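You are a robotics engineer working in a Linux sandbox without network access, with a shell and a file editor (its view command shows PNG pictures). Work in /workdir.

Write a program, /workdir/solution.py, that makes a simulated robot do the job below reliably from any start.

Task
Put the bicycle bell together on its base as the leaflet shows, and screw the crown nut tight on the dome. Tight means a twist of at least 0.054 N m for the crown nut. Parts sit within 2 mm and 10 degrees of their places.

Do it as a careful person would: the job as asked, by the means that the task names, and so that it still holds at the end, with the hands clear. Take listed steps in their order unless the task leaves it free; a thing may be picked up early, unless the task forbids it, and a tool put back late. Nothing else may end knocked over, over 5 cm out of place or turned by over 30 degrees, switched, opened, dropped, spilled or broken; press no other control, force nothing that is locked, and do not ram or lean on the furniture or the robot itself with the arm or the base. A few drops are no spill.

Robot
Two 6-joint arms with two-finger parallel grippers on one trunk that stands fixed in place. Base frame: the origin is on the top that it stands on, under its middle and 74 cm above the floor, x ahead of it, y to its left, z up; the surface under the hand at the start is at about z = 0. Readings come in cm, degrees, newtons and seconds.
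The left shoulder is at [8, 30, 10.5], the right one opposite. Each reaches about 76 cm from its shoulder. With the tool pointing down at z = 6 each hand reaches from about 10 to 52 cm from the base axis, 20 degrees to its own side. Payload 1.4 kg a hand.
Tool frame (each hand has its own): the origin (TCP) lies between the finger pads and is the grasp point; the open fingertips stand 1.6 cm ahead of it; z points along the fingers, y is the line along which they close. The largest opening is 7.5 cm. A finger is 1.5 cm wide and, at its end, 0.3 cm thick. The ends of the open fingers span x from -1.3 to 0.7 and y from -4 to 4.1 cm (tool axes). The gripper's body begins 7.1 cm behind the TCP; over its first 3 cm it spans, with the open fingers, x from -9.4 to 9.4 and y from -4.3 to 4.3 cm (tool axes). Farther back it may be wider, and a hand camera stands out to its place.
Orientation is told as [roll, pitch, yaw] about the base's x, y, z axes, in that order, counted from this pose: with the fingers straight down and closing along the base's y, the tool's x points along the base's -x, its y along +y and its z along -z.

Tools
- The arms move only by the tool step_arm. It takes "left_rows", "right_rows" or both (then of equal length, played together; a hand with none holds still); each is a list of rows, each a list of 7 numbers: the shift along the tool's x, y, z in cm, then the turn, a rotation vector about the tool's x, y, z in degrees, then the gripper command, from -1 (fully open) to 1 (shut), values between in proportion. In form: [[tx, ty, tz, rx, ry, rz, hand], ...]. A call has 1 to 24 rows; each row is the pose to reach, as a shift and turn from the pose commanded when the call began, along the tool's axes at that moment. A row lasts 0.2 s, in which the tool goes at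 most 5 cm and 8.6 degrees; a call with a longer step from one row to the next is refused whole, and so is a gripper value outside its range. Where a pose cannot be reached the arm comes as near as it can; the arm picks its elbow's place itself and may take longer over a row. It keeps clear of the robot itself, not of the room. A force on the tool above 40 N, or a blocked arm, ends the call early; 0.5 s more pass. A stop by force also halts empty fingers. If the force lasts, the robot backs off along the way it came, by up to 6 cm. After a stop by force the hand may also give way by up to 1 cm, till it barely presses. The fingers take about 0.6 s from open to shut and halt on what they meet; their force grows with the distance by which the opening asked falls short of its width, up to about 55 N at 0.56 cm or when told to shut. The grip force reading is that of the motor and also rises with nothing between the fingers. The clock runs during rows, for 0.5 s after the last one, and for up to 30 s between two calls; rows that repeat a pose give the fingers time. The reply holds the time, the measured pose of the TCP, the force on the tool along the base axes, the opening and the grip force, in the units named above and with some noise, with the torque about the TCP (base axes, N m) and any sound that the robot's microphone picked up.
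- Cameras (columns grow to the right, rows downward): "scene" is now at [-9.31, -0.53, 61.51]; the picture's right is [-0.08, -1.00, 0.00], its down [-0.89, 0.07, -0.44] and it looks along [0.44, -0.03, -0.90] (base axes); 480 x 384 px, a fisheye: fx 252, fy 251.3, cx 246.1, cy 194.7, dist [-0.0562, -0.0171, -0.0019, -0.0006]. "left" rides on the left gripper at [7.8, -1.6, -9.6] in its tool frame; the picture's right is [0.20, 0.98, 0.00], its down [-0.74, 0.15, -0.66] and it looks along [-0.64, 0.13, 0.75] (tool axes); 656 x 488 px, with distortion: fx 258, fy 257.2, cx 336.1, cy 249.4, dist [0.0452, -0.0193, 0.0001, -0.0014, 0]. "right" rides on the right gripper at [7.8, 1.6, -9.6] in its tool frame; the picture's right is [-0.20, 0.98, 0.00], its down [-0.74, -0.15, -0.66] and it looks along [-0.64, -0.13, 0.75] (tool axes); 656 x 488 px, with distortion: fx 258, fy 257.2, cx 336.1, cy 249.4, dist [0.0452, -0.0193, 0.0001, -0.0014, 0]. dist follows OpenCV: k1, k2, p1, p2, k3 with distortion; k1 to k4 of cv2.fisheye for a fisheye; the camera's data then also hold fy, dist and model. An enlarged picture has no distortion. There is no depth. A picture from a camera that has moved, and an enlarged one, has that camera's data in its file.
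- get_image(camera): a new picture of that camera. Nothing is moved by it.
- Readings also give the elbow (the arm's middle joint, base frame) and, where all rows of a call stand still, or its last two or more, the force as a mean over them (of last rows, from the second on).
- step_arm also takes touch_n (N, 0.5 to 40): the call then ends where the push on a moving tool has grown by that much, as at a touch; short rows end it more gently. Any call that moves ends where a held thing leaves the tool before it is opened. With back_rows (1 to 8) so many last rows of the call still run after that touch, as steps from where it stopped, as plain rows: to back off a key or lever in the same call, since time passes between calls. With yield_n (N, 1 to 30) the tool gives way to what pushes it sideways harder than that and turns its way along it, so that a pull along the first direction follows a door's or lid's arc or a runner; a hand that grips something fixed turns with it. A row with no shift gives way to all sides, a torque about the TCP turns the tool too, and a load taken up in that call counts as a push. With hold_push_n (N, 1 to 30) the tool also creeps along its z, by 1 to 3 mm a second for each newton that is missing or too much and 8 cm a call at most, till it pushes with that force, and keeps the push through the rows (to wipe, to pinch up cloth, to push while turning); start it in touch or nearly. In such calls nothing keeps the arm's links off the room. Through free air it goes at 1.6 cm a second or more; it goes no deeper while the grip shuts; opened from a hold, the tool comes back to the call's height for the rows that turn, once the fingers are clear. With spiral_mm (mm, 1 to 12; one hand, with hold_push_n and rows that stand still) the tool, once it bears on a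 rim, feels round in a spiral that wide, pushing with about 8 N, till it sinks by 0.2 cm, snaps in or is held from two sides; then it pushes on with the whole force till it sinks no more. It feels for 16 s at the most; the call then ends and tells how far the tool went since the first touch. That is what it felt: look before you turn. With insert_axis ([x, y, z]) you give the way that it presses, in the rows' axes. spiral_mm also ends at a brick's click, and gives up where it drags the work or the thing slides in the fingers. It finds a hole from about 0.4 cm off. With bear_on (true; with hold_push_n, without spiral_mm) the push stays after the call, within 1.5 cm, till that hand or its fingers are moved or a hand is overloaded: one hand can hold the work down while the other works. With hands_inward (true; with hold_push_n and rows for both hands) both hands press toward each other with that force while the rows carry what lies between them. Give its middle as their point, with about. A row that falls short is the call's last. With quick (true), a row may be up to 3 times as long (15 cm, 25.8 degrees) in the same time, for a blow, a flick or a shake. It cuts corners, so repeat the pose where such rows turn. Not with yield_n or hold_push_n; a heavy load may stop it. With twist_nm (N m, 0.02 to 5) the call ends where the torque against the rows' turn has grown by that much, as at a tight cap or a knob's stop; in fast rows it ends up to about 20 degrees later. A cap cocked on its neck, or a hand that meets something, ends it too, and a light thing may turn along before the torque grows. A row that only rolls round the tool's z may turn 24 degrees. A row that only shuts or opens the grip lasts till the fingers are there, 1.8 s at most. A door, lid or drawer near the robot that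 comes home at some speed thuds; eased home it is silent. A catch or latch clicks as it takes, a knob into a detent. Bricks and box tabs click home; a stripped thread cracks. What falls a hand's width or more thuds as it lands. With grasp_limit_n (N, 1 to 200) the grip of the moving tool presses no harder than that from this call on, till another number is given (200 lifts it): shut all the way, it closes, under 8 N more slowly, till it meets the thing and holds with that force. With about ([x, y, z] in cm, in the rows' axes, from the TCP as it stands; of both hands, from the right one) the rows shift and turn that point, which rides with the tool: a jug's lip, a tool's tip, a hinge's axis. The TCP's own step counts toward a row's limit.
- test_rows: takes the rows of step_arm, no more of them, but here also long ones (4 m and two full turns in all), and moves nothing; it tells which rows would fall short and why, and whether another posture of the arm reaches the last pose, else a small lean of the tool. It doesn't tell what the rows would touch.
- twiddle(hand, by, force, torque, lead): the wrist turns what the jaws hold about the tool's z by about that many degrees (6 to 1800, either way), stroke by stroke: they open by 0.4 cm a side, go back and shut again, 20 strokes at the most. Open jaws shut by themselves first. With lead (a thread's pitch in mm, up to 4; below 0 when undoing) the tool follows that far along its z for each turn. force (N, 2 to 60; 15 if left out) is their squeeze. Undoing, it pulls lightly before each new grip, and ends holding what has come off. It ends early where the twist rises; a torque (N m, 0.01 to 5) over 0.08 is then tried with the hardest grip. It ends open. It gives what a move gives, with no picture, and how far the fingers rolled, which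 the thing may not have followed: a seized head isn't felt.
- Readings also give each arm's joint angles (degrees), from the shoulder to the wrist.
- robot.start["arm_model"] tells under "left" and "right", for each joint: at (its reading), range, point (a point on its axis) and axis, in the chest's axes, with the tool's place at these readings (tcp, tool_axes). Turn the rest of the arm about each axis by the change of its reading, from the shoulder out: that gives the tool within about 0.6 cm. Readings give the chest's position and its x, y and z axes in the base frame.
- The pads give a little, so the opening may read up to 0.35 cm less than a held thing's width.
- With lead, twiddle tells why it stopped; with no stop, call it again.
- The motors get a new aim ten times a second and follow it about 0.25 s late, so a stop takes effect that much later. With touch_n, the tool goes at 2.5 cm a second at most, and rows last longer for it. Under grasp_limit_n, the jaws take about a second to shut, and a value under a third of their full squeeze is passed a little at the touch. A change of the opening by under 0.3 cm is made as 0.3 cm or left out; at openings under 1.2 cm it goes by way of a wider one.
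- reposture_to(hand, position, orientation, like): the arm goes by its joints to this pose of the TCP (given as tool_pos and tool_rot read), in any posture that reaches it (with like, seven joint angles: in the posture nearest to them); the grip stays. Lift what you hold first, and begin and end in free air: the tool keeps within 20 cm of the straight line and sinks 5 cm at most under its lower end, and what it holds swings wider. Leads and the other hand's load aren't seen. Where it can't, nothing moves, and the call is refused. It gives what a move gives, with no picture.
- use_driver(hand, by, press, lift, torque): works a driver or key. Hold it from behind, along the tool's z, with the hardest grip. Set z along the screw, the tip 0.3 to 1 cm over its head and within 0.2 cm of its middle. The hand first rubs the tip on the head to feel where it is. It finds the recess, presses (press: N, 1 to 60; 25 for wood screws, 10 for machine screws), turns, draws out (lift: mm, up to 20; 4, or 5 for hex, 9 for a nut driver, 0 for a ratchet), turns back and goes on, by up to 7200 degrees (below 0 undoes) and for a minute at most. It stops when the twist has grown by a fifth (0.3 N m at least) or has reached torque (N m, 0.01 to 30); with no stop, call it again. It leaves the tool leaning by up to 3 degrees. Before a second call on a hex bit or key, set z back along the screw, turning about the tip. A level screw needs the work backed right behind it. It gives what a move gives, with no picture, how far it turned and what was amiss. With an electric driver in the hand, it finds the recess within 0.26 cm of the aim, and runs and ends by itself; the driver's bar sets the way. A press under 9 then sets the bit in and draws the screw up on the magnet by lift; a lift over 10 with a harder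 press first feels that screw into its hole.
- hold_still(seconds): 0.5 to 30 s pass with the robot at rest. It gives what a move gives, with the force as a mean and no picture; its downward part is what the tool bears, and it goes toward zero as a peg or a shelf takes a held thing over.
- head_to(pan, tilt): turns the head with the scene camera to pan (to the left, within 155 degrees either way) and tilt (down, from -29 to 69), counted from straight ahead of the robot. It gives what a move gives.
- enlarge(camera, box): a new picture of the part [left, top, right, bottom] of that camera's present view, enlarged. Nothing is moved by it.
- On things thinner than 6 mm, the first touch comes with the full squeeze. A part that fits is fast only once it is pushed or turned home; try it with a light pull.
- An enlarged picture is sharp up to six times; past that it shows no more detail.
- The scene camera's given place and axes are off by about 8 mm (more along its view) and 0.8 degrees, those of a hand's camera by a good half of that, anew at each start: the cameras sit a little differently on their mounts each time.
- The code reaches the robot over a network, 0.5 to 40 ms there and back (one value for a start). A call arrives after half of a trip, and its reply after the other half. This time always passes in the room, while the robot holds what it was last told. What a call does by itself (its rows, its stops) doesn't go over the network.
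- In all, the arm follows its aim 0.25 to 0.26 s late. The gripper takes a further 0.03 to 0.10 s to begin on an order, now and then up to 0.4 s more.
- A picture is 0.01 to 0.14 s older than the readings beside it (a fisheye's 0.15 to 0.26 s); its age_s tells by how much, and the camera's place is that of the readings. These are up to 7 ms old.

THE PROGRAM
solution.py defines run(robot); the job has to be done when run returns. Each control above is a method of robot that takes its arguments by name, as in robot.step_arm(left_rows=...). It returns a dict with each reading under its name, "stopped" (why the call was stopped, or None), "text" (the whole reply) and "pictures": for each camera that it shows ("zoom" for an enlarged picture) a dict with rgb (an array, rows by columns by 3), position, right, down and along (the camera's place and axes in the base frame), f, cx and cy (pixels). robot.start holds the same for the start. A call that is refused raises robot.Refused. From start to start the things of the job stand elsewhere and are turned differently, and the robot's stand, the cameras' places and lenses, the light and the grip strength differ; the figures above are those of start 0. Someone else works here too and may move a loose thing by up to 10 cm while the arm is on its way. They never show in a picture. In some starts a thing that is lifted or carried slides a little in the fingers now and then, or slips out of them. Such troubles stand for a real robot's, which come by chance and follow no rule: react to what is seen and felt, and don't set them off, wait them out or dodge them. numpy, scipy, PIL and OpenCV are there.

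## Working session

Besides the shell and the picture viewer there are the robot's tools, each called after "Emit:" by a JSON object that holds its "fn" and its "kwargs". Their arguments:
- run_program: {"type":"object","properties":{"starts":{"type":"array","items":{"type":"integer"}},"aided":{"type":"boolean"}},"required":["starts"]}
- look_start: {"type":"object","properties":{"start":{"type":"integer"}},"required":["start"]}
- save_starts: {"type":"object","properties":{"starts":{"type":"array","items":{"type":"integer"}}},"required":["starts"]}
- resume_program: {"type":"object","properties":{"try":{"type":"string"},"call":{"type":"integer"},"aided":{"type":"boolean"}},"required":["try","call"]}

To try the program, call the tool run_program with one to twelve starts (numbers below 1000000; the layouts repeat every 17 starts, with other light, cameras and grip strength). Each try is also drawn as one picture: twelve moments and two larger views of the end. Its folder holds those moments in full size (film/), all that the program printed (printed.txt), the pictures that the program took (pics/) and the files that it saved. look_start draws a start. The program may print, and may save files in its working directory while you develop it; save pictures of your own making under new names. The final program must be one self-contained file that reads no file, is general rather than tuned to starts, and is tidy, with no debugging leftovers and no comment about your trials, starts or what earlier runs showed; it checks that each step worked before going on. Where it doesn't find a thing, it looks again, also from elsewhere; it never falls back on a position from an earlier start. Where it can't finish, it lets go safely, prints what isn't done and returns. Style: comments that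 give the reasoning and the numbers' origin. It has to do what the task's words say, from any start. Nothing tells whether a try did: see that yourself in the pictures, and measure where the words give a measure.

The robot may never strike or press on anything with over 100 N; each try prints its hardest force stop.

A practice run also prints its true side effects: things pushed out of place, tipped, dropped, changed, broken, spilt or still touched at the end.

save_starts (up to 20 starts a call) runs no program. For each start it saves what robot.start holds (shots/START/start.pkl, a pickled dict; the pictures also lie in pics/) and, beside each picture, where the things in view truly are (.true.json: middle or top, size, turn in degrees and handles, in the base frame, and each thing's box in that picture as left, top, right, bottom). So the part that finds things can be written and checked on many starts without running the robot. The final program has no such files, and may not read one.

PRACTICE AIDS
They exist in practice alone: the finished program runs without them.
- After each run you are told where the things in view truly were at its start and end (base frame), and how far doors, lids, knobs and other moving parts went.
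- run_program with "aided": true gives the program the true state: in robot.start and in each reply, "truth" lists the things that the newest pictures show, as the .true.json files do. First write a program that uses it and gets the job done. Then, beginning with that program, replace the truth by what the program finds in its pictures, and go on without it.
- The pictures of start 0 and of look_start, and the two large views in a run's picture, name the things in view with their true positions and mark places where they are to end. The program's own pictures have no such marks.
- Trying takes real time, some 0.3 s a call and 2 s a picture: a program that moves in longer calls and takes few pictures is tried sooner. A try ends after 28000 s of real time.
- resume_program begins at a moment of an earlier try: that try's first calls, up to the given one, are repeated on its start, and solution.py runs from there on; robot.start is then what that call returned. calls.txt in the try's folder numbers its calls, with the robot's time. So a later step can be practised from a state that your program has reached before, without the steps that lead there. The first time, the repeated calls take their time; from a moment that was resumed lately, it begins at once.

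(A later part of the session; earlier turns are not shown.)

```bash
cd /workdir && cat src/30_vision.py src/35_find.py
```

```text
# ----------------------------------------------------------------------------------------------
# Pictures, and fitting solids to the edges in them.
# ----------------------------------------------------------------------------------------------

def camera_pose(data):
    axes = np.stack([data["right"], data["down"], data["along"]], 1)
    return pose(data["position"], Rotation.from_matrix(axes).as_matrix())


def box_around(lens, camera, point, span):
    """The box in a camera's own, distorted view that covers `span` cm to each side of the point, or None."""
    seen = apply(inv(camera), point)
    if seen[2] < 0.3 * norm(seen):
        return None
    K = np.array([[lens["f"], 0, lens["cx"]], [0, lens.get("fy", lens["f"]), lens["cy"]], [0, 0, 1.0]])
    project = cv2.fisheye.projectPoints if lens.get("model") == "fisheye" else cv2.projectPoints
    middle = project(seen[None, None], np.zeros(3), np.zeros(3), K, np.array(lens["dist"], float))[0].ravel()
    size = np.array(lens["rgb"].shape[1::-1])
    if (middle < 10).any() or (middle > size - 10).any():
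        return None
    # Pictures are sharp up to six times, so a smaller box would show nothing more.
    half = np.clip(span * lens["f"] / seen[2] * size / size[1], size / 12, size / 2)
    middle = np.clip(middle, half, size - half)
    return [int(v) for v in np.r_[middle - half, middle + half]]


class Picture:
    """An enlarged picture, which has no distortion; `camera` is the best guess of its camera's pose."""

    def __init__(self, data, camera, cast=(0.0, 0.0)):
        self.rgb = np.asarray(data["rgb"], np.float32)
        self.height, self.width = self.rgb.shape[:2]
        self.f = np.array([data["f"], data.get("fy", data["f"])], float)
        self.centre = np.array([data["cx"], data["cy"]], float)
        self.camera, self.cast = camera, cast
        self.maps = {}

    def pixels(self, points):
        return self.project(apply(inv(self.camera), points))

    def ground(self, pixels, height):
        """Where the pixels' rays meet the level plane at that height."""
        rays = self.rays(pixels) @ self.camera[:3, :3].T
        return self.camera[:3, 3] + rays * (height - self.camera[2, 3]) / np.minimum(rays[..., 2:], -1e-3)

    def project(self, points):
        return points[..., :2] / np.maximum(points[..., 2:], 1e-3) * self.f + self.centre

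    def rays(self, pixels):
        flat = (np.asarray(pixels, float) - self.centre) / self.f
        return np.concatenate([flat, np.ones_like(flat[..., :1])], -1)

    def inside(self, pixels, margin=0):
        return ((pixels >= margin) & (pixels <= np.array([self.width, self.height]) - 1 - margin)).all(-1)

    def read(self, pixels, image=None):
        grid = pixels.reshape(len(pixels), -1, 2).astype(np.float32)
        image = self.rgb if image is None else image
        values = cv2.remap(image, grid, None, cv2.INTER_LINEAR, borderMode=cv2.BORDER_REPLICATE)
        return values.reshape(pixels.shape[:-1] + image.shape[2:])


def enlarged(robot, name, lens, camera, cast, point, span):
    """A new, enlarged picture around the point, or None if that is out of the camera's view."""
    box = box_around(lens, camera, point, span)
    return box and Picture(robot.enlarge(camera=name, box=box)["pictures"]["zoom"], camera, cast)


def hidden(points, triangles, slack=0.03):
    """Which points lie behind one of the triangles, as seen from the origin."""
    normal = np.cross(triangles[:, 1] - triangles[:, 0], triangles[:, 2] - triangles[:, 0])
    reach = (normal * triangles[:, 0]).sum(1)
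    facing = (reach < -1e-9) & (triangles[:, :, 2].min(1) > 0.1)
    triangles, normal, reach = triangles[facing], normal[facing], reach[facing]
    corners = (triangles[..., :2] / triangles[..., 2:]).astype(np.float32)
    flat = (points[:, :2] / points[:, 2:]).astype(np.float32)
    low, high = corners.min(1), corners.max(1)
    u, v = flat[:, :1], flat[:, 1:]
    i, j = np.nonzero((u >= low[:, 0]) & (u <= high[:, 0]) & (v >= low[:, 1]) & (v <= high[:, 1]))
    a = corners[j] - flat[i, None]
    b = np.roll(a, -1, 1)
    within = (a[..., 0] * b[..., 1] - a[..., 1] * b[..., 0] <= 0).all(1)
    i, j = i[within], j[within]
    behind = ((points[i] * normal[j]).sum(1) - reach[j]) / norm(normal[j], axis=1) < -slack / 3
    behind &= (1 - reach[j] / np.minimum((points[i] * normal[j]).sum(1), -1e-12)) * points[i, 2] > slack
    result = np.zeros(len(points), bool)
    result[i[behind]] = True
    return result


def in_sight(camera, points, screens):
    """Which points, given in the room's axes, the screens leave open to a camera with that pose."""
    return ~hidden(apply(inv(camera), points), apply(inv(camera), screens.triangles))


def visible_edges(picture, solid, T, screens=None, count=400):
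    """About `count` points on the edges that show: their edge, share along it, place, and normal in the picture."""
    view = inv(picture.camera)
    T = view @ T
    ends = apply(T, solid.ends)
    facing = np.einsum("ekj,ej->ek", solid.normals @ T[:3, :3].T, ends.mean(1)) < 0
    shows = np.where(solid.sharp, facing.any(1), facing[:, 0] != facing[:, 1]) & (ends[:, :, 2].min(1) > 1)
    pixels = picture.project(ends)
    shows &= (pixels.max(1) > 0).all(1) & (pixels.min(1) < (picture.width, picture.height)).all(1)
    edges = np.nonzero(shows)[0]
    run = pixels[edges, 1] - pixels[edges, 0]
    length = norm(run, axis=1)
    total = np.cumsum(np.minimum(length, 2 * picture.width))
    if not len(edges) or total[-1] < 8:
        return np.zeros(0, int), np.zeros(0), np.zeros((0, 3)), np.zeros((0, 2))
    step = max(2.0, total[-1] / (1.5 * count))
    marks = np.arange(step / 2, total[-1], step)
    k = np.searchsorted(total, marks)
    share = 1 - (total[k] - marks) / np.diff(total, prepend=0)[k]
    edges = edges[k]
    points = solid.ends[edges, 0] * (1 - share[:, None]) + solid.ends[edges, 1] * share[:, None]
    seen = apply(T, points)
    triangles = apply(T, solid.triangles)
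    if screens is not None:
        triangles = np.concatenate([triangles, apply(view, screens.triangles)])
    good = picture.inside(picture.project(seen), 3) & ~hidden(seen, triangles)
    across = unit(run[k][:, ::-1] * (1, -1))
    return edges[good], share[good], points[good], across[good]


def edge_candidates(picture, pixels, across, reach, blur):
    """For each pixel, the three clearest edges within `reach` along its normal: distances and weights."""
    pad = int(3 * blur + 2)
    steps = np.arange(-reach - pad, reach + pad + 1.0)
    along = across[:, ::-1] * (1, -1)
    grid = (pixels[:, None, None] + steps[None, :, None, None] * across[:, None, None]
            + np.arange(-2.0, 2.1)[None, None, :, None] * along[:, None, None] * min(blur, 1.0))
    profile = picture.read(grid).mean(2)
    k = np.arange(-pad + 1, pad)
    bell = np.exp(-0.5 * (k / blur) ** 2)
    slope = cv2.filter2D(profile, -1, (k * bell / np.abs(k * bell).sum() * 2)[None].astype(np.float32))
    shade = cv2.filter2D(profile, -1, (bell / bell.sum())[None].astype(np.float32)).mean(2) + 25.0
    power = norm(slope, axis=2)
    left, middle, right = power[:, pad - 1:-pad - 1], power[:, pad:-pad], power[:, pad + 1:-pad + 1]
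    contrast = np.where((middle > left) & (middle >= right), middle / shade[:, pad:-pad], 0)
    place = steps[pad:-pad] + 0.5 * (left - right) / np.minimum(left - 2 * middle + right, -1e-6)
    best = np.argsort(-contrast, 1)[:, :3]
    contrast, place = np.take_along_axis(contrast, best, 1), np.take_along_axis(place, best, 1)
    # Grain makes steps of up to about 4 % of the brightness; an edge of 25 % is as sure as any.
    weight = np.clip((contrast - 0.04) / 0.21, 0, 1) * np.minimum(1, 2.5 * contrast / np.maximum(contrast[:, :1], 1e-6))
    return np.where(weight > 0, place, 1e3), weight


def match(distance, weight, moved, width):
    """Takes the likeliest candidate of each edge point; gives its distance and a weight that drops outliers."""
    gap = distance - moved[:, None]
    merit = weight / (1 + (gap / width) ** 2) ** 2
    best = merit.argmax(1)[:, None]
    return np.take_along_axis(gap, best, 1)[:, 0], np.take_along_axis(merit, best, 1)[:, 0]


def pixel_rates(picture, T, points, across):
    """How far each edge point moves along its normal per cm of shift and degree of turn in the solid's axes."""
    T = inv(picture.camera) @ T
    seen = apply(T, points)
    pull = across * picture.f / seen[:, 2:]
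    pull = np.c_[pull, -(pull * seen[:, :2]).sum(1) / seen[:, 2]] @ T[:3, :3]
    return np.c_[pull, np.radians(np.cross(points, pull))]


class Fit:
    """A fitted pose, the share of the solid's visible edges that the picture bears out, and their number."""

    def __init__(self, T, support=0.0, count=0, covariance=None):
        self.T, self.support, self.count, self.covariance, self.score = T, support, count, covariance, 0.0
        self.pictures = None


def refine(pictures, solid, T, doubt, screens=None, prior=None, reaches=(10, 5, 3), count=400):
    """Fits a pose to the pictures' edges. `doubt` says how far it may lie from `prior`, along and about the room's axes."""
    prior = T if prior is None else prior
    axes = np.kron(np.eye(2), prior[:3, :3])
    stiffness = axes.T @ np.diag(np.asarray(doubt, float) ** -2.0) @ axes
    for reach in reaches:
        views = []
        for picture in pictures:
            _, _, points, across = visible_edges(picture, solid, T, screens, count)
            if len(points) >= 12:
                pixels = picture.pixels(apply(T, points))
                found = edge_candidates(picture, pixels, across, reach, 1.0 if reach < 6 else 1.5)
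                views.append((picture, points, across, pixels, *found))
        if not views:
            return Fit(T)
        for width in np.geomspace(reach * 0.6, max(reach * 0.25, 1.0), 6):
            H, pull, borne = stiffness.copy(), stiffness @ offset(T, prior), []
            for picture, points, across, pixels, distance, weight in views:
                moved = ((picture.pixels(apply(T, points)) - pixels) * across).sum(1)
                gap, merit = match(distance, weight, moved, width)
                J = pixel_rates(picture, T, points, across)
                # Neighbouring edge points err alike, so all of them count as some 60 measurements of 0.5 px.
                W = merit * min(1.0, 60.0 / len(points)) / 0.5 ** 2
                H, pull = H + (J.T * W) @ J, pull + (J.T * W) @ gap
                borne.append(match(distance, np.sqrt(weight), moved, 2.0)[1])
            step = np.linalg.solve(H, pull)
            T = T @ pose(step[:3], step[3:])
    borne = np.concatenate(borne)
    return Fit(T, borne.mean(), len(borne), inv(H))


def edge_maps(picture, shrink):
    """For eight directions, how clearly an edge with that normal passes each pixel of the shrunken picture."""
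    if shrink not in picture.maps:
        small = cv2.resize(picture.rgb, None, fx=1 / shrink, fy=1 / shrink, interpolation=cv2.INTER_AREA)
        tones = np.log(cv2.GaussianBlur(small, (0, 0), 0.7) + 25.0)
        du, dv = (cv2.Sobel(tones, -1, *d, scale=0.25) for d in ((1, 0), (0, 1)))
        power = (du * du + dv * dv).sum(2) + 1e-9
        clear = np.clip((np.sqrt(power) - 0.04) / 0.2, 0, 1)
        maps = []
        for angle in np.arange(8) * np.pi / 8:
            share = ((du * np.cos(angle) + dv * np.sin(angle)) ** 2).sum(2) / power
            response = (clear * share ** 4).astype(np.float32)
            # Less the surroundings' mean, so that a patch full of edges doesn't match everything.
            maps.append(cv2.GaussianBlur(response, (0, 0), 0.8) - 0.7 * cv2.blur(response, (13, 13)))
        picture.maps[shrink] = maps
    return picture.maps[shrink]


def sweep(picture, solid, T, shifts, screens, shrink):
    """How well the solid's edges, moved by each of the shifts, meet the picture's; and how many edge points show."""
    _, _, points, across = visible_edges(picture, solid, T, screens, 200)
    if len(points) < 12:
        return np.zeros(shifts.shape[:-1]), 0
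    middle = apply(T, solid.middle())
    moves = (picture.pixels(middle + shifts) - picture.pixels(middle)) / shrink
    r = int(min(np.abs(moves).max(), picture.width / shrink)) + 2
    maps = [np.pad(m, r + 1) for m in edge_maps(picture, shrink)]
    cells = np.round((picture.pixels(apply(T, points)) + 0.5) / shrink - 0.5).astype(int) + 1
    bins = np.round(np.arctan2(across[:, 1], across[:, 0]) * 8 / np.pi).astype(int) % 8
    score = sum(maps[k][v:v + 2 * r + 1, u:u + 2 * r + 1] for (u, v), k in zip(cells, bins)) / len(points)
    return picture.read(moves + r, score), len(points)


def search(pictures, solid, guesses, spans, doubt, screens=None, tries=4, rough=False):
    """Fits near each guess, which may be off by up to the two or three vectors in `spans`. The best fit comes first.

    Rough guesses, 10 degrees apart, are compared with coarser pictures, and only unlike ones are followed up.
    """
    middle, starts = apply(guesses[0], solid.middle()), []
    scales = np.array([picture.f[0] / max(norm(middle - picture.camera[:3, 3]), 1.0) for picture in pictures])
    shrinks = np.clip(scales * solid.size() / (40 if rough else 70), 1, 8 if rough else 4).astype(int)
    step = (shrinks / scales).min()
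    marks = [np.linspace(-1, 1, 2 * int(norm(span) / step) + 3) for span in spans]
    shares = np.stack(np.meshgrid(*marks, indexing="ij"), -1)
    shifts = shares @ np.array(spans, float)
    for T in guesses:
        scores, counts = zip(*(sweep(p, solid, T, shifts, screens, shrink) for p, shrink in zip(pictures, shrinks)))
        score = np.average(scores, 0, np.sqrt(counts) + 1e-6) * (1 - 0.1 * (shares ** 2).sum(-1))
        peaks = score >= maximum_filter(score, 5)
        starts += [(score[peaks][k], shifted(T, shifts[peaks][k])) for k in np.argsort(-score[peaks])[:tries]]
    chosen = []
    for _, T in sorted(starts, key=lambda start: -start[0]):
        gaps = (offset(other, T) for other in chosen)
        if not rough or all(norm(gap[3:]) > 25 or norm(gap[:3]) > 0.4 * solid.size() for gap in gaps):
            chosen.append(T)
        if len(chosen) == tries:
            break
    reaches = (2 + 2 * shrinks.max(), *([7] if shrinks.max() > 4 else []), 4, 3)
    return sorted((refine(pictures, solid, T, doubt, screens, reaches=reaches, count=250) for T in chosen),
                  key=lambda fit: -fit.support)


def flat(radius):
    """Spans for a search along the ground."""
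    return np.eye(3)[:2] * radius


# ----------------------------------------------------------------------------------------------
# Finding a part in a picture: colour says where to look, edges say what lies there and how.
# ----------------------------------------------------------------------------------------------

def colour_cast(picture, board):
    """What light and camera add to the colours, judged by the board's."""
    grid = np.array(list(product(np.linspace(-1, 1, 21), repeat=2))) * BOARD_HALF
    pixels = picture.pixels(apply(board, at_height(grid, BOARD_TOP)))
    tones = np.log(picture.read(pixels) + 8.0)
    casts = tones[:, ::2] - tones[:, 1:2] - WOOD
    casts = casts[picture.inside(pixels) & (norm(casts, axis=1) < 0.17)]
    return np.median(casts, 0) if len(casts) > 20 else np.zeros(2)


def tinted(picture, colour, girth):
    """The picture shrunk until `girth` cm make 8 pixels, as 1 where it has that colour; and how far it was shrunk."""
    middle = picture.ground(np.array([picture.width, picture.height]) / 2, 1.0)
    shrink = max(1.0, girth * picture.f[0] / apply(inv(picture.camera), middle)[2] / 8)
    tones = np.log(cv2.resize(picture.rgb, None, fx=1 / shrink, fy=1 / shrink, interpolation=cv2.INTER_AREA) + 8.0)
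    # A median follows the step between table and board, and passes over what is as small as the thing sought.
    light = tones.mean(2) - cv2.medianBlur(np.uint8(40 * tones.mean(2)), 19) / 40
    tints = np.dstack([tones[..., ::2] - tones[..., 1:2] - picture.cast, light])
    return ((tints > colour[0]) & (tints < colour[1])).all(2).astype(np.float32), shrink


def silhouette(picture, solid):
    corners = apply(inv(picture.camera), solid.triangles)
    facing = (np.cross(corners[:, 1], corners[:, 2]) * corners[:, 0]).sum(1) < 0
    corners = picture.project(corners[facing & (corners[..., 2].min(1) > 1)])
    corners = corners[(corners.max(1) > 0).all(1) & (corners.min(1) < (picture.width, picture.height)).all(1)]
    mask = np.zeros(picture.rgb.shape[:2], np.float32)
    for triangle in corners.astype(np.int32):
        cv2.fillConvexPoly(mask, triangle, 1)
    return cv2.dilate(mask, np.ones((7, 7), np.uint8))


def patches(picture, colour, girth, screens=None):
    """Where patches of that colour and about that many cm across stand out: (clearness, pixel), the clearest first."""
    mask, shrink = tinted(picture, colour, girth)
    if screens is not None:
        mask *= 1 - cv2.resize(silhouette(picture, screens), mask.shape[::-1], interpolation=cv2.INTER_AREA)
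    near, far = (cv2.GaussianBlur(mask, (0, 0), blur, borderType=cv2.BORDER_REPLICATE) for blur in (2.5, 6.0))
    score = near - 1.3 * far
    rows, columns = np.nonzero((score >= maximum_filter(score, 9)) & (score > 0.04))
    return sorted(zip(score[rows, columns], (np.c_[columns, rows] + 0.5) * shrink), key=lambda patch: -patch[0])


def judge(pictures, part, fit, screens):
    """Scores a fit by the edges that it explains, less those it doesn't, and by the part's colour.

    A part that is there scores 0.6 to 1.5. Parts mostly lie upright, which settles close calls.
    """
    for picture in pictures:
        dots = apply(fit.T, part.dots[::3])
        pixels = picture.pixels(dots)
        pixels = pixels[picture.inside(pixels) & in_sight(picture.camera, dots, screens)]
        mask, shrink = tinted(picture, part.colour, part.girth)
        colour = picture.read((pixels + 0.5) / shrink - 0.5, mask).mean() if len(pixels) else 0.0
        # Asked for that many points, visible_edges gives one every 2 pixels.
        length = 2 * len(visible_edges(picture, part.solid, fit.T, screens, 10000)[0])
        length *= apply(inv(picture.camera), dots[0])[2] / picture.f[0]
        support = fit.support - (0.35 if tilt_of(fit.T) < 30 else 0.4)
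        fit.score += support * np.sqrt(length / part.size) * min(1.0, 0.1 + 2.5 * colour) / len(pictures)
    return fit


def identify(picture, part, point, radius, screens):
    """How the part may lie, if it rests within `radius` of a point on the floor. The likeliest fit comes first."""
    fits = []
    for rest in part.rests:
        fits += search([picture], part.solid, shifted(part.lying(rest), point), flat(radius), (0.6, 0.6, 0.6, 5, 5, 10),
                       screens, tries=2, rough=True)
    return sorted((judge([picture], part, fit, screens) for fit in fits), key=lambda fit: -fit.score)


def lean_of(part, T):
    """The turn, in the room's axes, that would lay the part on the nearest of its resting faces."""
    ups = np.concatenate([part.spins[:, :3, :3] @ rest for rest in part.rests]) @ T[:3, :3].T
    return turn_between(ups[ups[:, 2].argmax()], UP)


def polish(picture, part, fit, screens, room):
    """Finds out whether the part lies flat or leans on something, such as the board's edge."""
    middle = apply(fit.T, part.middle)
    flat_down = swung(fit.T, middle, lean_of(part, fit.T))
    fits = []
    for turn in room.leanings(part, room.grounded(part, flat_down, picture.camera[:3, 3])):
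        give = 3.0 if turn.any() else 0.1
        fits += search([picture], part.solid, [swung(flat_down, middle, turn)], flat(0.3), (0.6, 0.6, 0.6, give, give, 8),
                       screens, tries=1)
    best = max(fits, key=lambda fit: fit.support - 0.001 * norm(lean_of(part, fit.T)))
    if best.support < 0.7:
        # It may lean on something else than the floor.
        guesses = [fit.T] + [swung(flat_down, middle, np.r_[turn, 0]) for turn in circle(18, n=6)]
        free = search([picture], part.solid, guesses, flat(0.3), (0.6, 0.6, 0.6, 10, 10, 10), screens)[0]
        best = free if free.support > best.support + 0.1 else best
    return judge([picture], part, best, screens)
```

```bash
cd /workdir && cat src/40_arm.py src/50_room.py
```

```text
# ----------------------------------------------------------------------------------------------
# The arms: their kinematics, what their readings get wrong, and their moves.
# ----------------------------------------------------------------------------------------------

class Trouble(Exception):
    """A step didn't work out."""


class NoWay(Trouble):
    """A hand can't get somewhere, and hasn't tried."""


class Lost(Trouble):
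    """A part is nowhere to be seen."""


class Chain:
    """An arm's joints as robot.start gives them. Its methods work on many poses at once."""

    def __init__(self, start, side):
        model, chest = start["arm_model"][side], pose(start["chest position"], np.transpose(start["chest axes"]))
        used = norm(model["axis"], axis=1) > 0.5
        self.rest, self.limits = np.array(model["at"])[used], np.array(model["range"])[used]
        self.points = apply(chest, np.array(model["point"])[used])
        self.axes = unit(np.array(model["axis"])[used] @ chest[:3, :3].T)
        self.tool = chest @ pose(model["tcp"], Rotation.from_matrix(np.transpose(model["tool_axes"])).as_matrix())
        self.crosses = np.cross(np.eye(3), self.axes[:, None])

    def forward(self, angles):
        """The tool's poses, and a point on each joint's axis and that axis."""
        turns = np.radians(np.atleast_2d(angles) - self.rest)[..., None, None]
        spins = np.eye(3) + np.sin(turns) * self.crosses + (1 - np.cos(turns)) * (self.crosses @ self.crosses)
        T, points, axes = np.tile(np.eye(4), (len(turns), 1, 1)), [], []
        for spin, point, axis in zip(spins.swapaxes(0, 1), self.points, self.axes):
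            points.append(T[:, :3, :3] @ point + T[:, :3, 3])
            axes.append(T[:, :3, :3] @ axis)
            T[:, :3, :3] = T[:, :3, :3] @ spin
            T[:, :3, 3] = points[-1] - T[:, :3, :3] @ point
        return T @ self.tool, np.stack(points, 1), np.stack(axes, 1)

    def inverse(self, poses):
        """Joint angles in the posture of the start, by Newton's method; NaN where there are none."""
        poses = np.reshape(poses, (-1, 4, 4))
        angles = np.tile(self.rest, (len(poses), 1))
        # The first and the last joint are nearly upright, so they start out from the bearing and the yaw.
        swing = np.degrees(np.arctan2(*(poses[:, :2, 3] - self.points[0, :2]).T[::-1]))
        angles[:, 0] += swing
        angles[:, -1] += wrap(swing - yaw_of(poses @ inv(self.tool)))
        busy = np.arange(len(poses))
        for _ in range(25):
            T, points, axes = self.forward(angles[busy])
            turn = Rotation.from_matrix(poses[busy, :3, :3] @ T[:, :3, :3].swapaxes(1, 2)).as_rotvec()
            miss = np.c_[poses[busy, :3, 3] - T[:, :3, 3], 10 * turn]
            J = np.concatenate([np.cross(axes, T[:, None, :3, 3] - points), 10 * axes], 2)
            step = np.linalg.solve(J @ J.swapaxes(1, 2) + 1e-3 * np.eye(6), J @ miss[..., None])[..., 0]
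            angles[busy] += np.degrees(step * 0.4 / np.maximum(np.abs(step).max(1, keepdims=True), 0.4))
            busy = busy[norm(miss, axis=1) > 1e-2]
            if not len(busy):
                break
        angles[busy] = np.nan
        return self.rest + wrap(angles - self.rest)

    def leeway(self, angles):
        """The degrees that the tightest joint has left."""
        return np.nan_to_num(np.minimum(angles - self.limits[:, 0], self.limits[:, 1] - angles).min(-1), nan=-99)


class Arm:
    """One arm. Poses given to it and told by it are true ones, unless they are called readings or aims.

    The readings' errors are learnt by a Kalman filter from every sight of the bell's base. Its state
    holds an offset for each joint, a shift and turn of the whole arm, one of the hand, and the play
    of the joints, which is forgotten as the arm moves. With their spreads as below, that tells the
    hand's place to about 0.5 mm and 0.15 degrees.
    """

    SPREAD = np.array([0.5, 0.5, 0.7, 3.0, 1.5, 2.0, 2.0, 1.5, 0.3, 0.8, 0.6, 2.0,
                       0.1, 0.1, 0.2, 0.4, 0.4, 0.4, 0.06, 0.06, 0.04, 0.15, 0.15, 0.15])
    PLAY = slice(18, 24)

    def __init__(self, robot, side):
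        self.robot, self.side, self.chain = robot, side, Chain(robot.start, side)
        self.state, self.covariance = np.zeros(24), np.diag(self.SPREAD ** 2)
        self.lens, self.cast = robot.start["pictures"][side], np.zeros(2)
        self.outward = np.sign(self.chain.points[0, 1])
        self.angles = None
        self.read(robot.start)
        self.aim, self.opening = self.reading, 7.5
        self.mount = inv(self.reading) @ camera_pose(self.lens)

    def read(self, reply):
        turn = Rotation.from_euler("xyz", reply[self.side + "_tool_rot"], degrees=True).as_matrix()
        self.reading = pose(reply[self.side + "_tool_pos"], turn @ FINGERS_DOWN)
        self.width, self.force = reply[self.side + "_gripper_width"], np.array(reply[self.side + "_ft_force"])
        self.twist = -self.reading[:3, 2] @ reply[self.side + "_ft_torque"]
        before, self.angles = self.angles, self.chain.inverse(self.reading)[0]
        if before is not None:
            kept = np.ones(24)
            kept[self.PLAY] = np.exp(-norm(self.angles - before) / 8.0)
            self.state *= kept
            self.covariance = self.covariance * np.outer(kept, kept) + np.diag(self.SPREAD ** 2 * (1 - kept ** 2))

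    def ends(self, state):
        """The errors of the whole arm and of the hand, as poses."""
        shoulder = self.chain.points[0]
        return (pose(shoulder + state[6:9] + state[18:21], state[9:12]) @ pose(-shoulder),
                pose(state[12:15], state[15:18] + state[21:24]))

    def poses_at(self, angles, state=None):
        state = self.state if state is None else state
        whole, hand = self.ends(state)
        return whole @ self.chain.forward(angles + state[:6])[0] @ hand

    def angles_for(self, poses):
        whole, hand = self.ends(self.state)
        return self.chain.inverse(inv(whole) @ np.array(poses) @ inv(hand)) - self.state[:6]

    @property
    def tool(self):
        return self.poses_at(self.angles)[0]

    def solid(self, angles=None):
        """The hand and, roughly, the links."""
        angles = self.angles if angles is None else angles
        joints = self.chain.forward(angles)[1][0]
        solid = (fingers(self.width) + block(BODY_LOW, BODY_HIGH)).at(self.poses_at(angles)[0])
        for start, end in zip(joints[:4], joints[1:5]):
            solid += tube(start, end, ARM_RADIUS)
        return solid.mute()

    def doubt(self, shift, yaw):
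        """Allows for the base, which poses are counted from, to have moved on the table by about that much."""
        self.covariance[[6, 7, 11], [6, 7, 11]] += np.square([shift, shift, yaw])

    def learn(self, bell, fit):
        """Takes in that the base, whose pose is `bell`, seemed to be at fit.T."""
        seen = inv(self.tool) @ fit.T
        for _ in range(2):
            def miss(state):
                return offset(bell, self.poses_at(self.angles, state)[0] @ seen)
            H = np.stack([miss(self.state + step) - miss(self.state) for step in np.eye(24) * 0.01], 1) / 0.01
            gain = self.covariance @ H.T @ inv(H @ self.covariance @ H.T + 2 * fit.covariance)
            self.state = self.state - gain @ miss(self.state)
            self.covariance = self.covariance - gain @ H @ self.covariance

    def look(self, point, span):
        return enlarged(self.robot, self.side, self.lens, self.tool @ self.mount, self.cast, point, span)

    def play(self, aims, opening=None, **options):
        """Sends the motors through the aims, one a row. Tells whether all rows were played."""
        self.opening = self.opening if opening is None else opening
        grip = float(np.clip(1 - self.opening / 3.75, -1, 1))
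        for first in range(0, len(aims), 24):
            rows = [[*map(float, offset(self.aim, aim)), grip] for aim in aims[first:first + 24]]
            try:
                reply = self.robot.step_arm(**{self.side + "_rows": rows}, **options)
            except self.robot.Refused as refusal:
                raise Trouble(f"a move was refused: {refusal}") from None
            self.read(reply)
            self.aim = aims[first + len(rows) - 1]
            if reply["stopped"] or "out of reach" in reply["text"]:
                note("stopped", reply["text"])
                self.aim = self.reading
                return False
        return True

    def follow(self, corners, pace=3.0, rest=1, **options):
        """Goes straight, in joint angles, from corner to corner, by about `pace` cm a row at the most."""
        aims, here = [], self.chain.inverse(self.aim)[0]
        for corner in corners:
            fine = self.chain.forward(np.linspace(here, corner, 9))[0]
            steps = np.array([offset(a, b) for a, b in zip(fine, fine[1:])])
            # A row may go 5 cm and 8.6 degrees; 2 degrees count as 1 cm.
            rows = int(8 * max(norm(steps[:, :3], axis=1).max(), norm(steps[:, 3:], axis=1).max() / 2) / pace) + 1
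            aims += list(self.chain.forward(np.linspace(here, corner, rows + 1)[1:])[0])
            here = corner
        return self.play(aims + aims[-1:] * rest, **options)

    def move(self, T, pace=2.0, **options):
        """A short move to a true pose, straight in the room."""
        aim = self.chain.forward(self.angles_for(T))[0][0]
        if np.isnan(aim).any():
            raise NoWay(f"the {self.side} hand can't reach {np.round(T[:3, 3], 1)}")
        return self.glide(aim, pace, **options)

    def glide(self, aim, pace=2.0, **options):
        way = offset(self.aim, aim)
        rows = int(max(norm(way[:3]), norm(way[3:]) / 2) / pace) + 1
        aims = [self.aim @ pose(way[:3] * k / rows, way[3:] * k / rows) for k in range(1, rows + 1)]
        return self.play(aims + [aim], **options)

    def nudge(self, shift, turn=(0, 0, 0), pivot=None, **options):
        """Moves the aim by so much, along and about the room's axes.

        The hand's lag behind its aim is kept, as friction needs it, but no more of it than makes about
        5 N: the arm gives 1 mm for 2 N downward and for 0.7 N sideways.
        """
        tool, lag = self.tool, self.aim[:3, 3] - self.reading[:3, 3]
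        shift = shift + np.clip(lag, (-0.6, -0.6, -0.25), (0.6, 0.6, 1.5)) - lag
        pivot = tool[:3, 3] if pivot is None else pivot
        return self.glide(self.aim @ inv(tool) @ pose(pivot + shift, turn) @ pose(-pivot) @ tool, **options)

    def settle(self, T, point, tolerance=0.03, tries=6):
        """Corrects the aim until the tool's `point` is where pose T has it: friction leaves it about 1 mm off."""
        for attempt in range(tries):
            here = apply(self.tool, point)
            miss, turn = apply(T, point) - here, rotvec(T[:3, :3] @ self.tool[:3, :3].T)
            if norm(miss) < tolerance and norm(turn) < 0.6:
                return True
            self.nudge(miss * (1.0 if attempt == 0 else 0.7), turn * (norm(turn) > 0.4), here)
        return False

    def open_to(self, opening):
        self.play([self.aim] * 3, min(opening, 7.5))

    def grasp(self, force):
        self.play([self.aim] * 3, 0.0, grasp_limit_n=force)


# ----------------------------------------------------------------------------------------------
# What stands in the way, and how far a hand keeps from it.
# ----------------------------------------------------------------------------------------------


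def outside(*beyond):
    """The distance from a convex body, given how far a point lies beyond each of its faces."""
    beyond = np.stack(beyond)
    return np.sqrt((np.maximum(beyond, 0) ** 2).sum(0)) + np.minimum(beyond.max(0), 0)


def box_gap(points, low, high):
    return outside(*np.moveaxis(np.maximum(low - points, points - high), -1, 0))


def hand_gap(points, narrow, wide):
    """The distance of points, in the tool's axes, from a hand whose fingers move between two openings."""
    x, y, z = np.moveaxis(points, -1, 0)
    back, inner, outer = (np.interp(z, FINGER[:, 0], FINGER[:, k]) for k in (1, 2, 3))
    # The fingers' ends are said to reach x = 0.7; the factors allow for the slant of the back and outer faces.
    finger = outside(z - TIP, FINGER[0, 0] - z, x - 0.7, 0.75 * (back - x), narrow / 2 + inner - np.abs(y),
                     0.95 * (np.abs(y) - wide / 2 - outer))
    return np.minimum(finger, box_gap(points, BODY_LOW, BODY_HIGH))


def hand_corners(tools, wide):
    """The corners of the fingers' ends and of the gripper's body, for each pose."""
    ends = np.array([(x, y * side, z) for z, back, _, y in FINGER[-3:] for x in (back, FRONT) for side in (1, -1)])
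    ends = ends + np.broadcast_to(wide, len(tools))[:, None, None] * np.sign(ends) * (0, 0.5, 0)
    body = np.broadcast_to(list(product(*zip(BODY_LOW, BODY_HIGH + UP))), (len(tools), 8, 3))
    return np.concatenate([ends, body], 1) @ tools[:, :3, :3].swapaxes(1, 2) + tools[:, None, :3, 3]


def in_axes_of(poses, points):
    return ((points - poses[:, None, :3, 3]) @ poses[:, :3, :3]).astype(np.float32)


class Room:
    """The things around the hands, each as a cloud of points."""

    def __init__(self):
        self.clouds = {"mast": MAST.dots(1.0)}
        self.board = self.bell = None

    def floor(self, points, inset=0.0):
        """The height of the board or the table under each point."""
        on_board = (np.abs(apply(inv(self.board), points)[..., :2]) < BOARD_HALF - inset).all(-1)
        return np.where(on_board, BOARD_TOP - TABLE_TOP, 0.0)

    def bearer(self, points, inset=0.0):
        """The same, with the board's pegs and the base's plinth."""
        heights, on_board = self.floor(points, inset), apply(inv(self.board), points)[..., :2]
        for x, y, radius, top in PEGS:
            heights += top * (norm(on_board - (x, y), axis=-1) < radius - inset / 6)
        on_plinth = (np.abs(apply(inv(self.bell), points)[..., :2]) < PLINTH[:2] - inset).all(-1)
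        return np.where(on_plinth, PLINTH[2] - TABLE_TOP, heights)

    def grounded(self, part, T, eye):
        """The pose, slid along the line of sight to the nearest place where something bears the part.

        One picture tells little about distance. Things count as 0.3 cm smaller than they are, so that a
        part which lies against them isn't taken to lie on them.
        """
        shifts = np.outer(np.arange(-2.0, 2.0, 0.04), unit(apply(T, part.middle) - eye))
        points = apply(T, part.dots[::2]) + shifts[:, None]
        free = (points[..., 2] - self.bearer(points, 0.3)).min(1)
        borne = shifts[(free >= 0) & (free < 0.04)]
        return shifted(T, borne[norm(borne, axis=1).argmin()]) if len(borne) else T

    def leanings(self, part, T):
        """The turns from pose T that let the part's centre sink the lowest, there or 0.6 cm to any side; and none."""
        centre = apply(T, part.dots.mean(0))
        turns = np.array([(*turn, 0) for lean in range(4, 37, 3) for turn in circle(lean)] + [(0, 0, 0)])
        dots = (apply(T, thinned(part.dots, 0.25)) - centre) @ Rotation.from_rotvec(-turns, degrees=True).as_matrix()
        found = [turns[-1]]
        for shift in np.r_[[(0, 0)], circle(0.3, n=6), circle(0.6, n=6)]:
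            heights = (self.bearer(dots + centre + np.r_[shift, 0]) - dots[..., 2]).max(1)
            if norm(turns[heights.argmin()] - found, axis=1).min() > 6:
                found.append(turns[heights.argmin()])
        return found

    def cloud(self, without=None):
        return np.concatenate([points for name, points in self.clouds.items() if name != without])

    def headroom(self, tools, wide):
        """How far the hand's lowest corner is above the floor, for each pose."""
        corners = hand_corners(tools, wide)
        return (corners[..., 2] - self.floor(corners)).min(1)

    def gaps(self, tools, narrow, wide, without=None):
        """For poses that lie close together, how far the fingers keep from all things; the body keeps 0.5 cm more."""
        tips = tools[:, :3, 3] + TIP * tools[:, :3, 2]
        points = self.cloud(without)
        points = points[points[:, 2] > tips[:, 2].min() - 1.0]
        far = norm(points - tips.mean(0), axis=1)
        points = np.concatenate([points[far < 4.5], thinned(points[far < 24], 0.8)])
        narrow, wide = (np.broadcast_to(w, len(tools))[:, None].astype(np.float32) for w in (narrow, wide))
        gaps = []
        for k in range(0, len(tools), 50):
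            seen = in_axes_of(tools[k:k + 50], points)
            gap = hand_gap(seen, narrow[k:k + 50], wide[k:k + 50]) - np.clip(-0.25 * (seen[..., 2] + 3), 0, 0.5)
            gaps.append(gap.min(1, initial=9.0))
        return np.concatenate(gaps)

    def arm_gaps(self, arm, angles):
        """How far the forearm and wrist keep from all things, for each set of joint angles."""
        joints = arm.chain.forward(angles)[1]
        spots = np.concatenate([joints[:, 2:5], (joints[:, 2:3] + joints[:, 3:4]) / 2], 1)
        return cKDTree(thinned(self.cloud(), 1.5)).query(spots)[0].min(1) - ARM_RADIUS

    def clearance(self, arm, angles, load=None):
        """The least distance of hand, load and arm from all things, for each set of joint angles."""
        tools = arm.poses_at(angles)
        gaps = np.minimum(self.headroom(tools, arm.width), self.arm_gaps(arm, angles))
        points = thinned(self.cloud(load and load.part.name), 0.5)
        for k, tool in enumerate(tools):
            seen = apply(inv(tool), points[norm(points - tool[:3, 3], axis=1) < 23])
            gaps[k] = hand_gap(seen, arm.width, max(arm.width, arm.opening)).min(initial=gaps[k])
            if load:
                dots = load.part.dots
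                gaps[k] = box_gap(apply(inv(load.held), seen), dots.min(0), dots.max(0)).min(initial=gaps[k])
        return gaps

    def path_gap(self, arm, corners, load=None):
        """By how much straight lines in joint angles keep further from all things than the 1.2 cm they should."""
        angles = np.concatenate([np.linspace(a, b, int(np.abs(b - a).max() / 1.5) + 3)
                                 for a, b in zip(corners, corners[1:])])
        gaps = self.clearance(arm, angles, load)
        # Where the path begins or ends close to something, it only has to come no closer.
        way = np.r_[0, np.cumsum(norm(np.diff(arm.poses_at(angles)[:, :3, 3], axis=0), axis=1))]
        wanted = np.minimum(1.2, np.minimum(gaps[0] - 0.15 + 0.2 * way, gaps[-1] - 0.15 + 0.2 * (way[-1] - way)))
        return (gaps - wanted).min()
```

```bash
cd /workdir && cat src/55_plan.py
```

```text
# ----------------------------------------------------------------------------------------------
# Choosing a hand, a grip and a way.
# ----------------------------------------------------------------------------------------------

MOST_LEAN = 43.0  # beyond that, the gripper's body comes lower than its fingertips


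class Hold:
    """A way to hold a part: `held` is its pose in the tool's axes, `start` and `goal` are its poses before and after."""

    def __init__(self, arm, part, grip, start, goal, merit):
        self.arm, self.part, self.start, self.goal, self.merit = arm, part, start, goal, merit
        self.held, self.width = inv(part.grips[grip]), part.widths[grip]

    @property
    def place(self):
        return self.arm.tool @ self.held

    @property
    def firm(self):
        """Whether the opening is that of the part; the pads give by about 0.1 cm."""
        return abs(self.arm.width + 0.1 - self.width) < 0.32


def rate_tools(room, arm, part, tools, widths, play, lift, most_lean=MOST_LEAN, slack=0.0):
    """How good each pose of the tool is for taking or leaving the part; -inf where it can't be had.

    The hand has to reach that pose and one `lift` above it. With `slack`, the fingers may brush things.
    """
    merits, lean = np.full(len(tools), -np.inf), angle_between(tools[:, :3, 2], -UP)
    k = np.nonzero(lean < most_lean)[0]
    k = k[room.headroom(tools[k], widths[k] + play) > 0.03]
    if not len(k):
        return merits
    angles = arm.angles_for(tools[k])
    leeway = np.minimum(arm.chain.leeway(angles), arm.chain.leeway(arm.angles_for(shifted(tools[k], UP * lift))))
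    k, angles, leeway = (values[leeway > 2.0] for values in (k, angles, leeway))
    if not len(k):
        return merits
    # The fingertips may come close to what lies below them, but should keep off what lies beside them.
    low, beside, above = (room.gaps(shifted(tools[k], UP * h), widths[k], widths[k] + play, part.name)
                          for h in (0, 0.25, 1.2))
    beside = np.minimum(beside, above)
    merit = 4.0 * np.minimum(beside, 0.25) + 0.04 * np.minimum(leeway, 12) - 0.015 * lean[k]
    merits[k] = np.where((np.minimum(low, beside - 0.02) > 0.02 - slack) & (room.arm_gaps(arm, angles) > 0), merit, -np.inf)
    return merits


def rate_grips(room, arm, part, poses, usable, play, lift):
    """The same for each usable grip of the part, in each of its poses."""
    merits = np.full((len(part.grips), len(poses)), -np.inf)
    tools = (poses[None] @ part.grips[usable, None]).reshape(-1, 4, 4)
    widths = np.repeat(part.widths[usable], len(poses))
    merits[usable] = rate_tools(room, arm, part, tools, widths, play, lift).reshape(-1, len(poses))
    return merits


class Picks:
    """All the ways in which the hands can take a part from where it lies."""

    def __init__(self, room, arms, part, start):
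        self.room, self.part, self.starts = room, part, start @ part.spins
        self.merits = {arm: rate_grips(room, arm, part, self.starts, np.ones(len(part.grips), bool), TAKE_PLAY, 1.5)
                       for arm in arms}

    def for_goal(self, goal, lift, usable=True):
        """The best way to bring the part to that pose with one grip, or None."""
        part, goals, holds = self.part, goal @ self.part.spins, []
        for arm, taking in self.merits.items():
            putting = rate_grips(self.room, arm, part, goals, (taking.max(1) > -np.inf) & usable, RELEASE_PLAY, lift)
            # With the fingers closing along x, the other hand's camera sees between them from the side.
            putting += 0.3 * np.abs(part.grips[:, :3, 1] @ goals[:, 0, :3].T)
            merits = taking.max(1) + putting.max(1) - part.flaws
            k = merits.argmax()
            if merits[k] > -np.inf:
                holds.append(Hold(arm, part, k, self.starts[taking[k].argmax()], goals[putting[k].argmax()], merits[k]))
        return max(holds, key=lambda hold: hold.merit, default=None)

    def for_turning(self):
        """The best way to take the part so as to lay it down again, upright or nearer to that; or None."""
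        holds, lean = [], angle_between(self.part.grips[:, :3, 2], -UP)
        for arm, taking in self.merits.items():
            merits = taking.max(1) - self.part.flaws - 0.01 * lean - 0.1 * np.maximum(lean - MOST_LEAN, 0)
            k = merits.argmax()
            if merits[k] > -np.inf:
                holds.append(Hold(arm, self.part, k, self.starts[taking[k].argmax()], None, merits[k]))
        return max(holds, key=lambda hold: hold.merit, default=None)


def free_spots(room, part):
    """Up to four level places with room around them, near the middle of both hands' reach."""
    spots = np.array(list(product(np.arange(16, 40, 2.0), np.arange(-24, 25, 2.0), [0.0])))
    around = spots[:, None] + at_height(circle(part.size / 2 + 1.5, n=8), 0)
    floors = room.floor(around)
    spots[:, 2] = floors[:, 0]
    things = room.cloud(part.name)
    free = cKDTree(things[things[:, 2] < 12, :2]).query(spots[:, :2])[0] - part.size / 2
    merits = np.where((np.ptp(floors, axis=1) == 0) & (free > 1.5), np.minimum(free, 6), -np.inf)
    merits -= 0.3 * norm(spots[:, :2] - (28, 0), axis=1)
    chosen = []
    while len(chosen) < 4 and merits.max() > -np.inf:
        chosen.append(spots[merits.argmax()])
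        merits[norm(spots - chosen[-1], axis=1) < 7] = -np.inf
    return chosen


def put_downs(room, hold):
    """Poses of the tool for laying a held part down, as upright as the hand can turn it. The best one comes first."""
    arm, part, tool = hold.arm, hold.part, inv(hold.held)
    # Over the last 25 degrees a part falls upright by itself. If more are left, the hand leans further,
    # which lets the part drop by up to 4 cm; it then tips onto another face.
    lean = angle_between(tool[:3, 2], -UP)
    most = 37.0 if lean < 37 + 25 else 55.0
    tool = pose(turn=unit(turn_between(tool[:3, 2], -UP)) * max(lean - most, 0)) @ tool
    dots = apply(tool @ hold.held, part.dots)
    low = min(dots[:, 2].min(), hand_corners(tool[None], hold.width + RELEASE_PLAY)[..., 2].min())
    tool = shifted(tool, -np.r_[dots.mean(0)[:2], low - 0.15])
    tools = np.array([level(*spot, yaw) @ tool for spot in free_spots(room, part) for yaw in range(0, 360, 20)])
    merits = np.concatenate([rate_tools(room, arm, part, batch, np.full(18, hold.width), RELEASE_PLAY, 1.5, most + 1)
                             for batch in tools.reshape(-1, 18, 4, 4)] or [[]])
    return [tools[k] for k in np.argsort(-merits, kind="stable") if merits[k] > -np.inf]


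def within_reach(arm, T):
    """Joint angles for the pose, leaning the fingers outward about their tips as far as the wrist's limit asks."""
    tip = apply(T, TIP * UP)
    axis = unit(np.cross(tip - arm.chain.points[0], UP))
    angles = arm.angles_for([pose(tip, axis * lean) @ pose(-tip) @ T for lean in np.arange(0, 40, 1.5)])
    good = arm.chain.leeway(angles) > 1.0
    if not good.any():
        raise NoWay(f"the {arm.side} hand can't reach {np.round(tip, 1)}")
    return angles[good.argmax()]


def raised(arm, angles, height):
    """The posture with the shoulder turned up until the TCP is at that height; that never hits the wrist's limit."""
    options = angles - np.outer(np.arange(0, 60, 1.0), np.eye(6)[1])
    high = arm.poses_at(options)[:, 2, 3] >= height
    return options[high.argmax() if high.any() else -1]


def find_way(room, arm, goal, load=None):
    """Corners, in joint angles, of a free way to the goal posture: straight, or over and before the things between."""
    here = arm.angles
    if room.path_gap(arm, [here, goal], load) > 0:
        return [goal]
    for back, height in product((0, 5, 12), (7, 10, 13, 16, 20)):
        ends, tops = [], []
        for T in arm.poses_at([here, goal]):
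            # The leaflet stands behind everything else, so a way nearer to the robot passes it.
            T, nearer = shifted(T, UP * np.clip(height - T[2, 3], 0, 7)), (-np.clip(T[0, 3] - 22, 0, back), 0, 0)
            ends.append(within_reach(arm, T))
            tops.append(raised(arm, within_reach(arm, shifted(T, nearer)), height))
        way = [ends[0], *tops, ends[1], goal]
        if room.path_gap(arm, [here] + way, load) > 0:
            return way
    raise NoWay(f"the {arm.side} hand has no free way")
```

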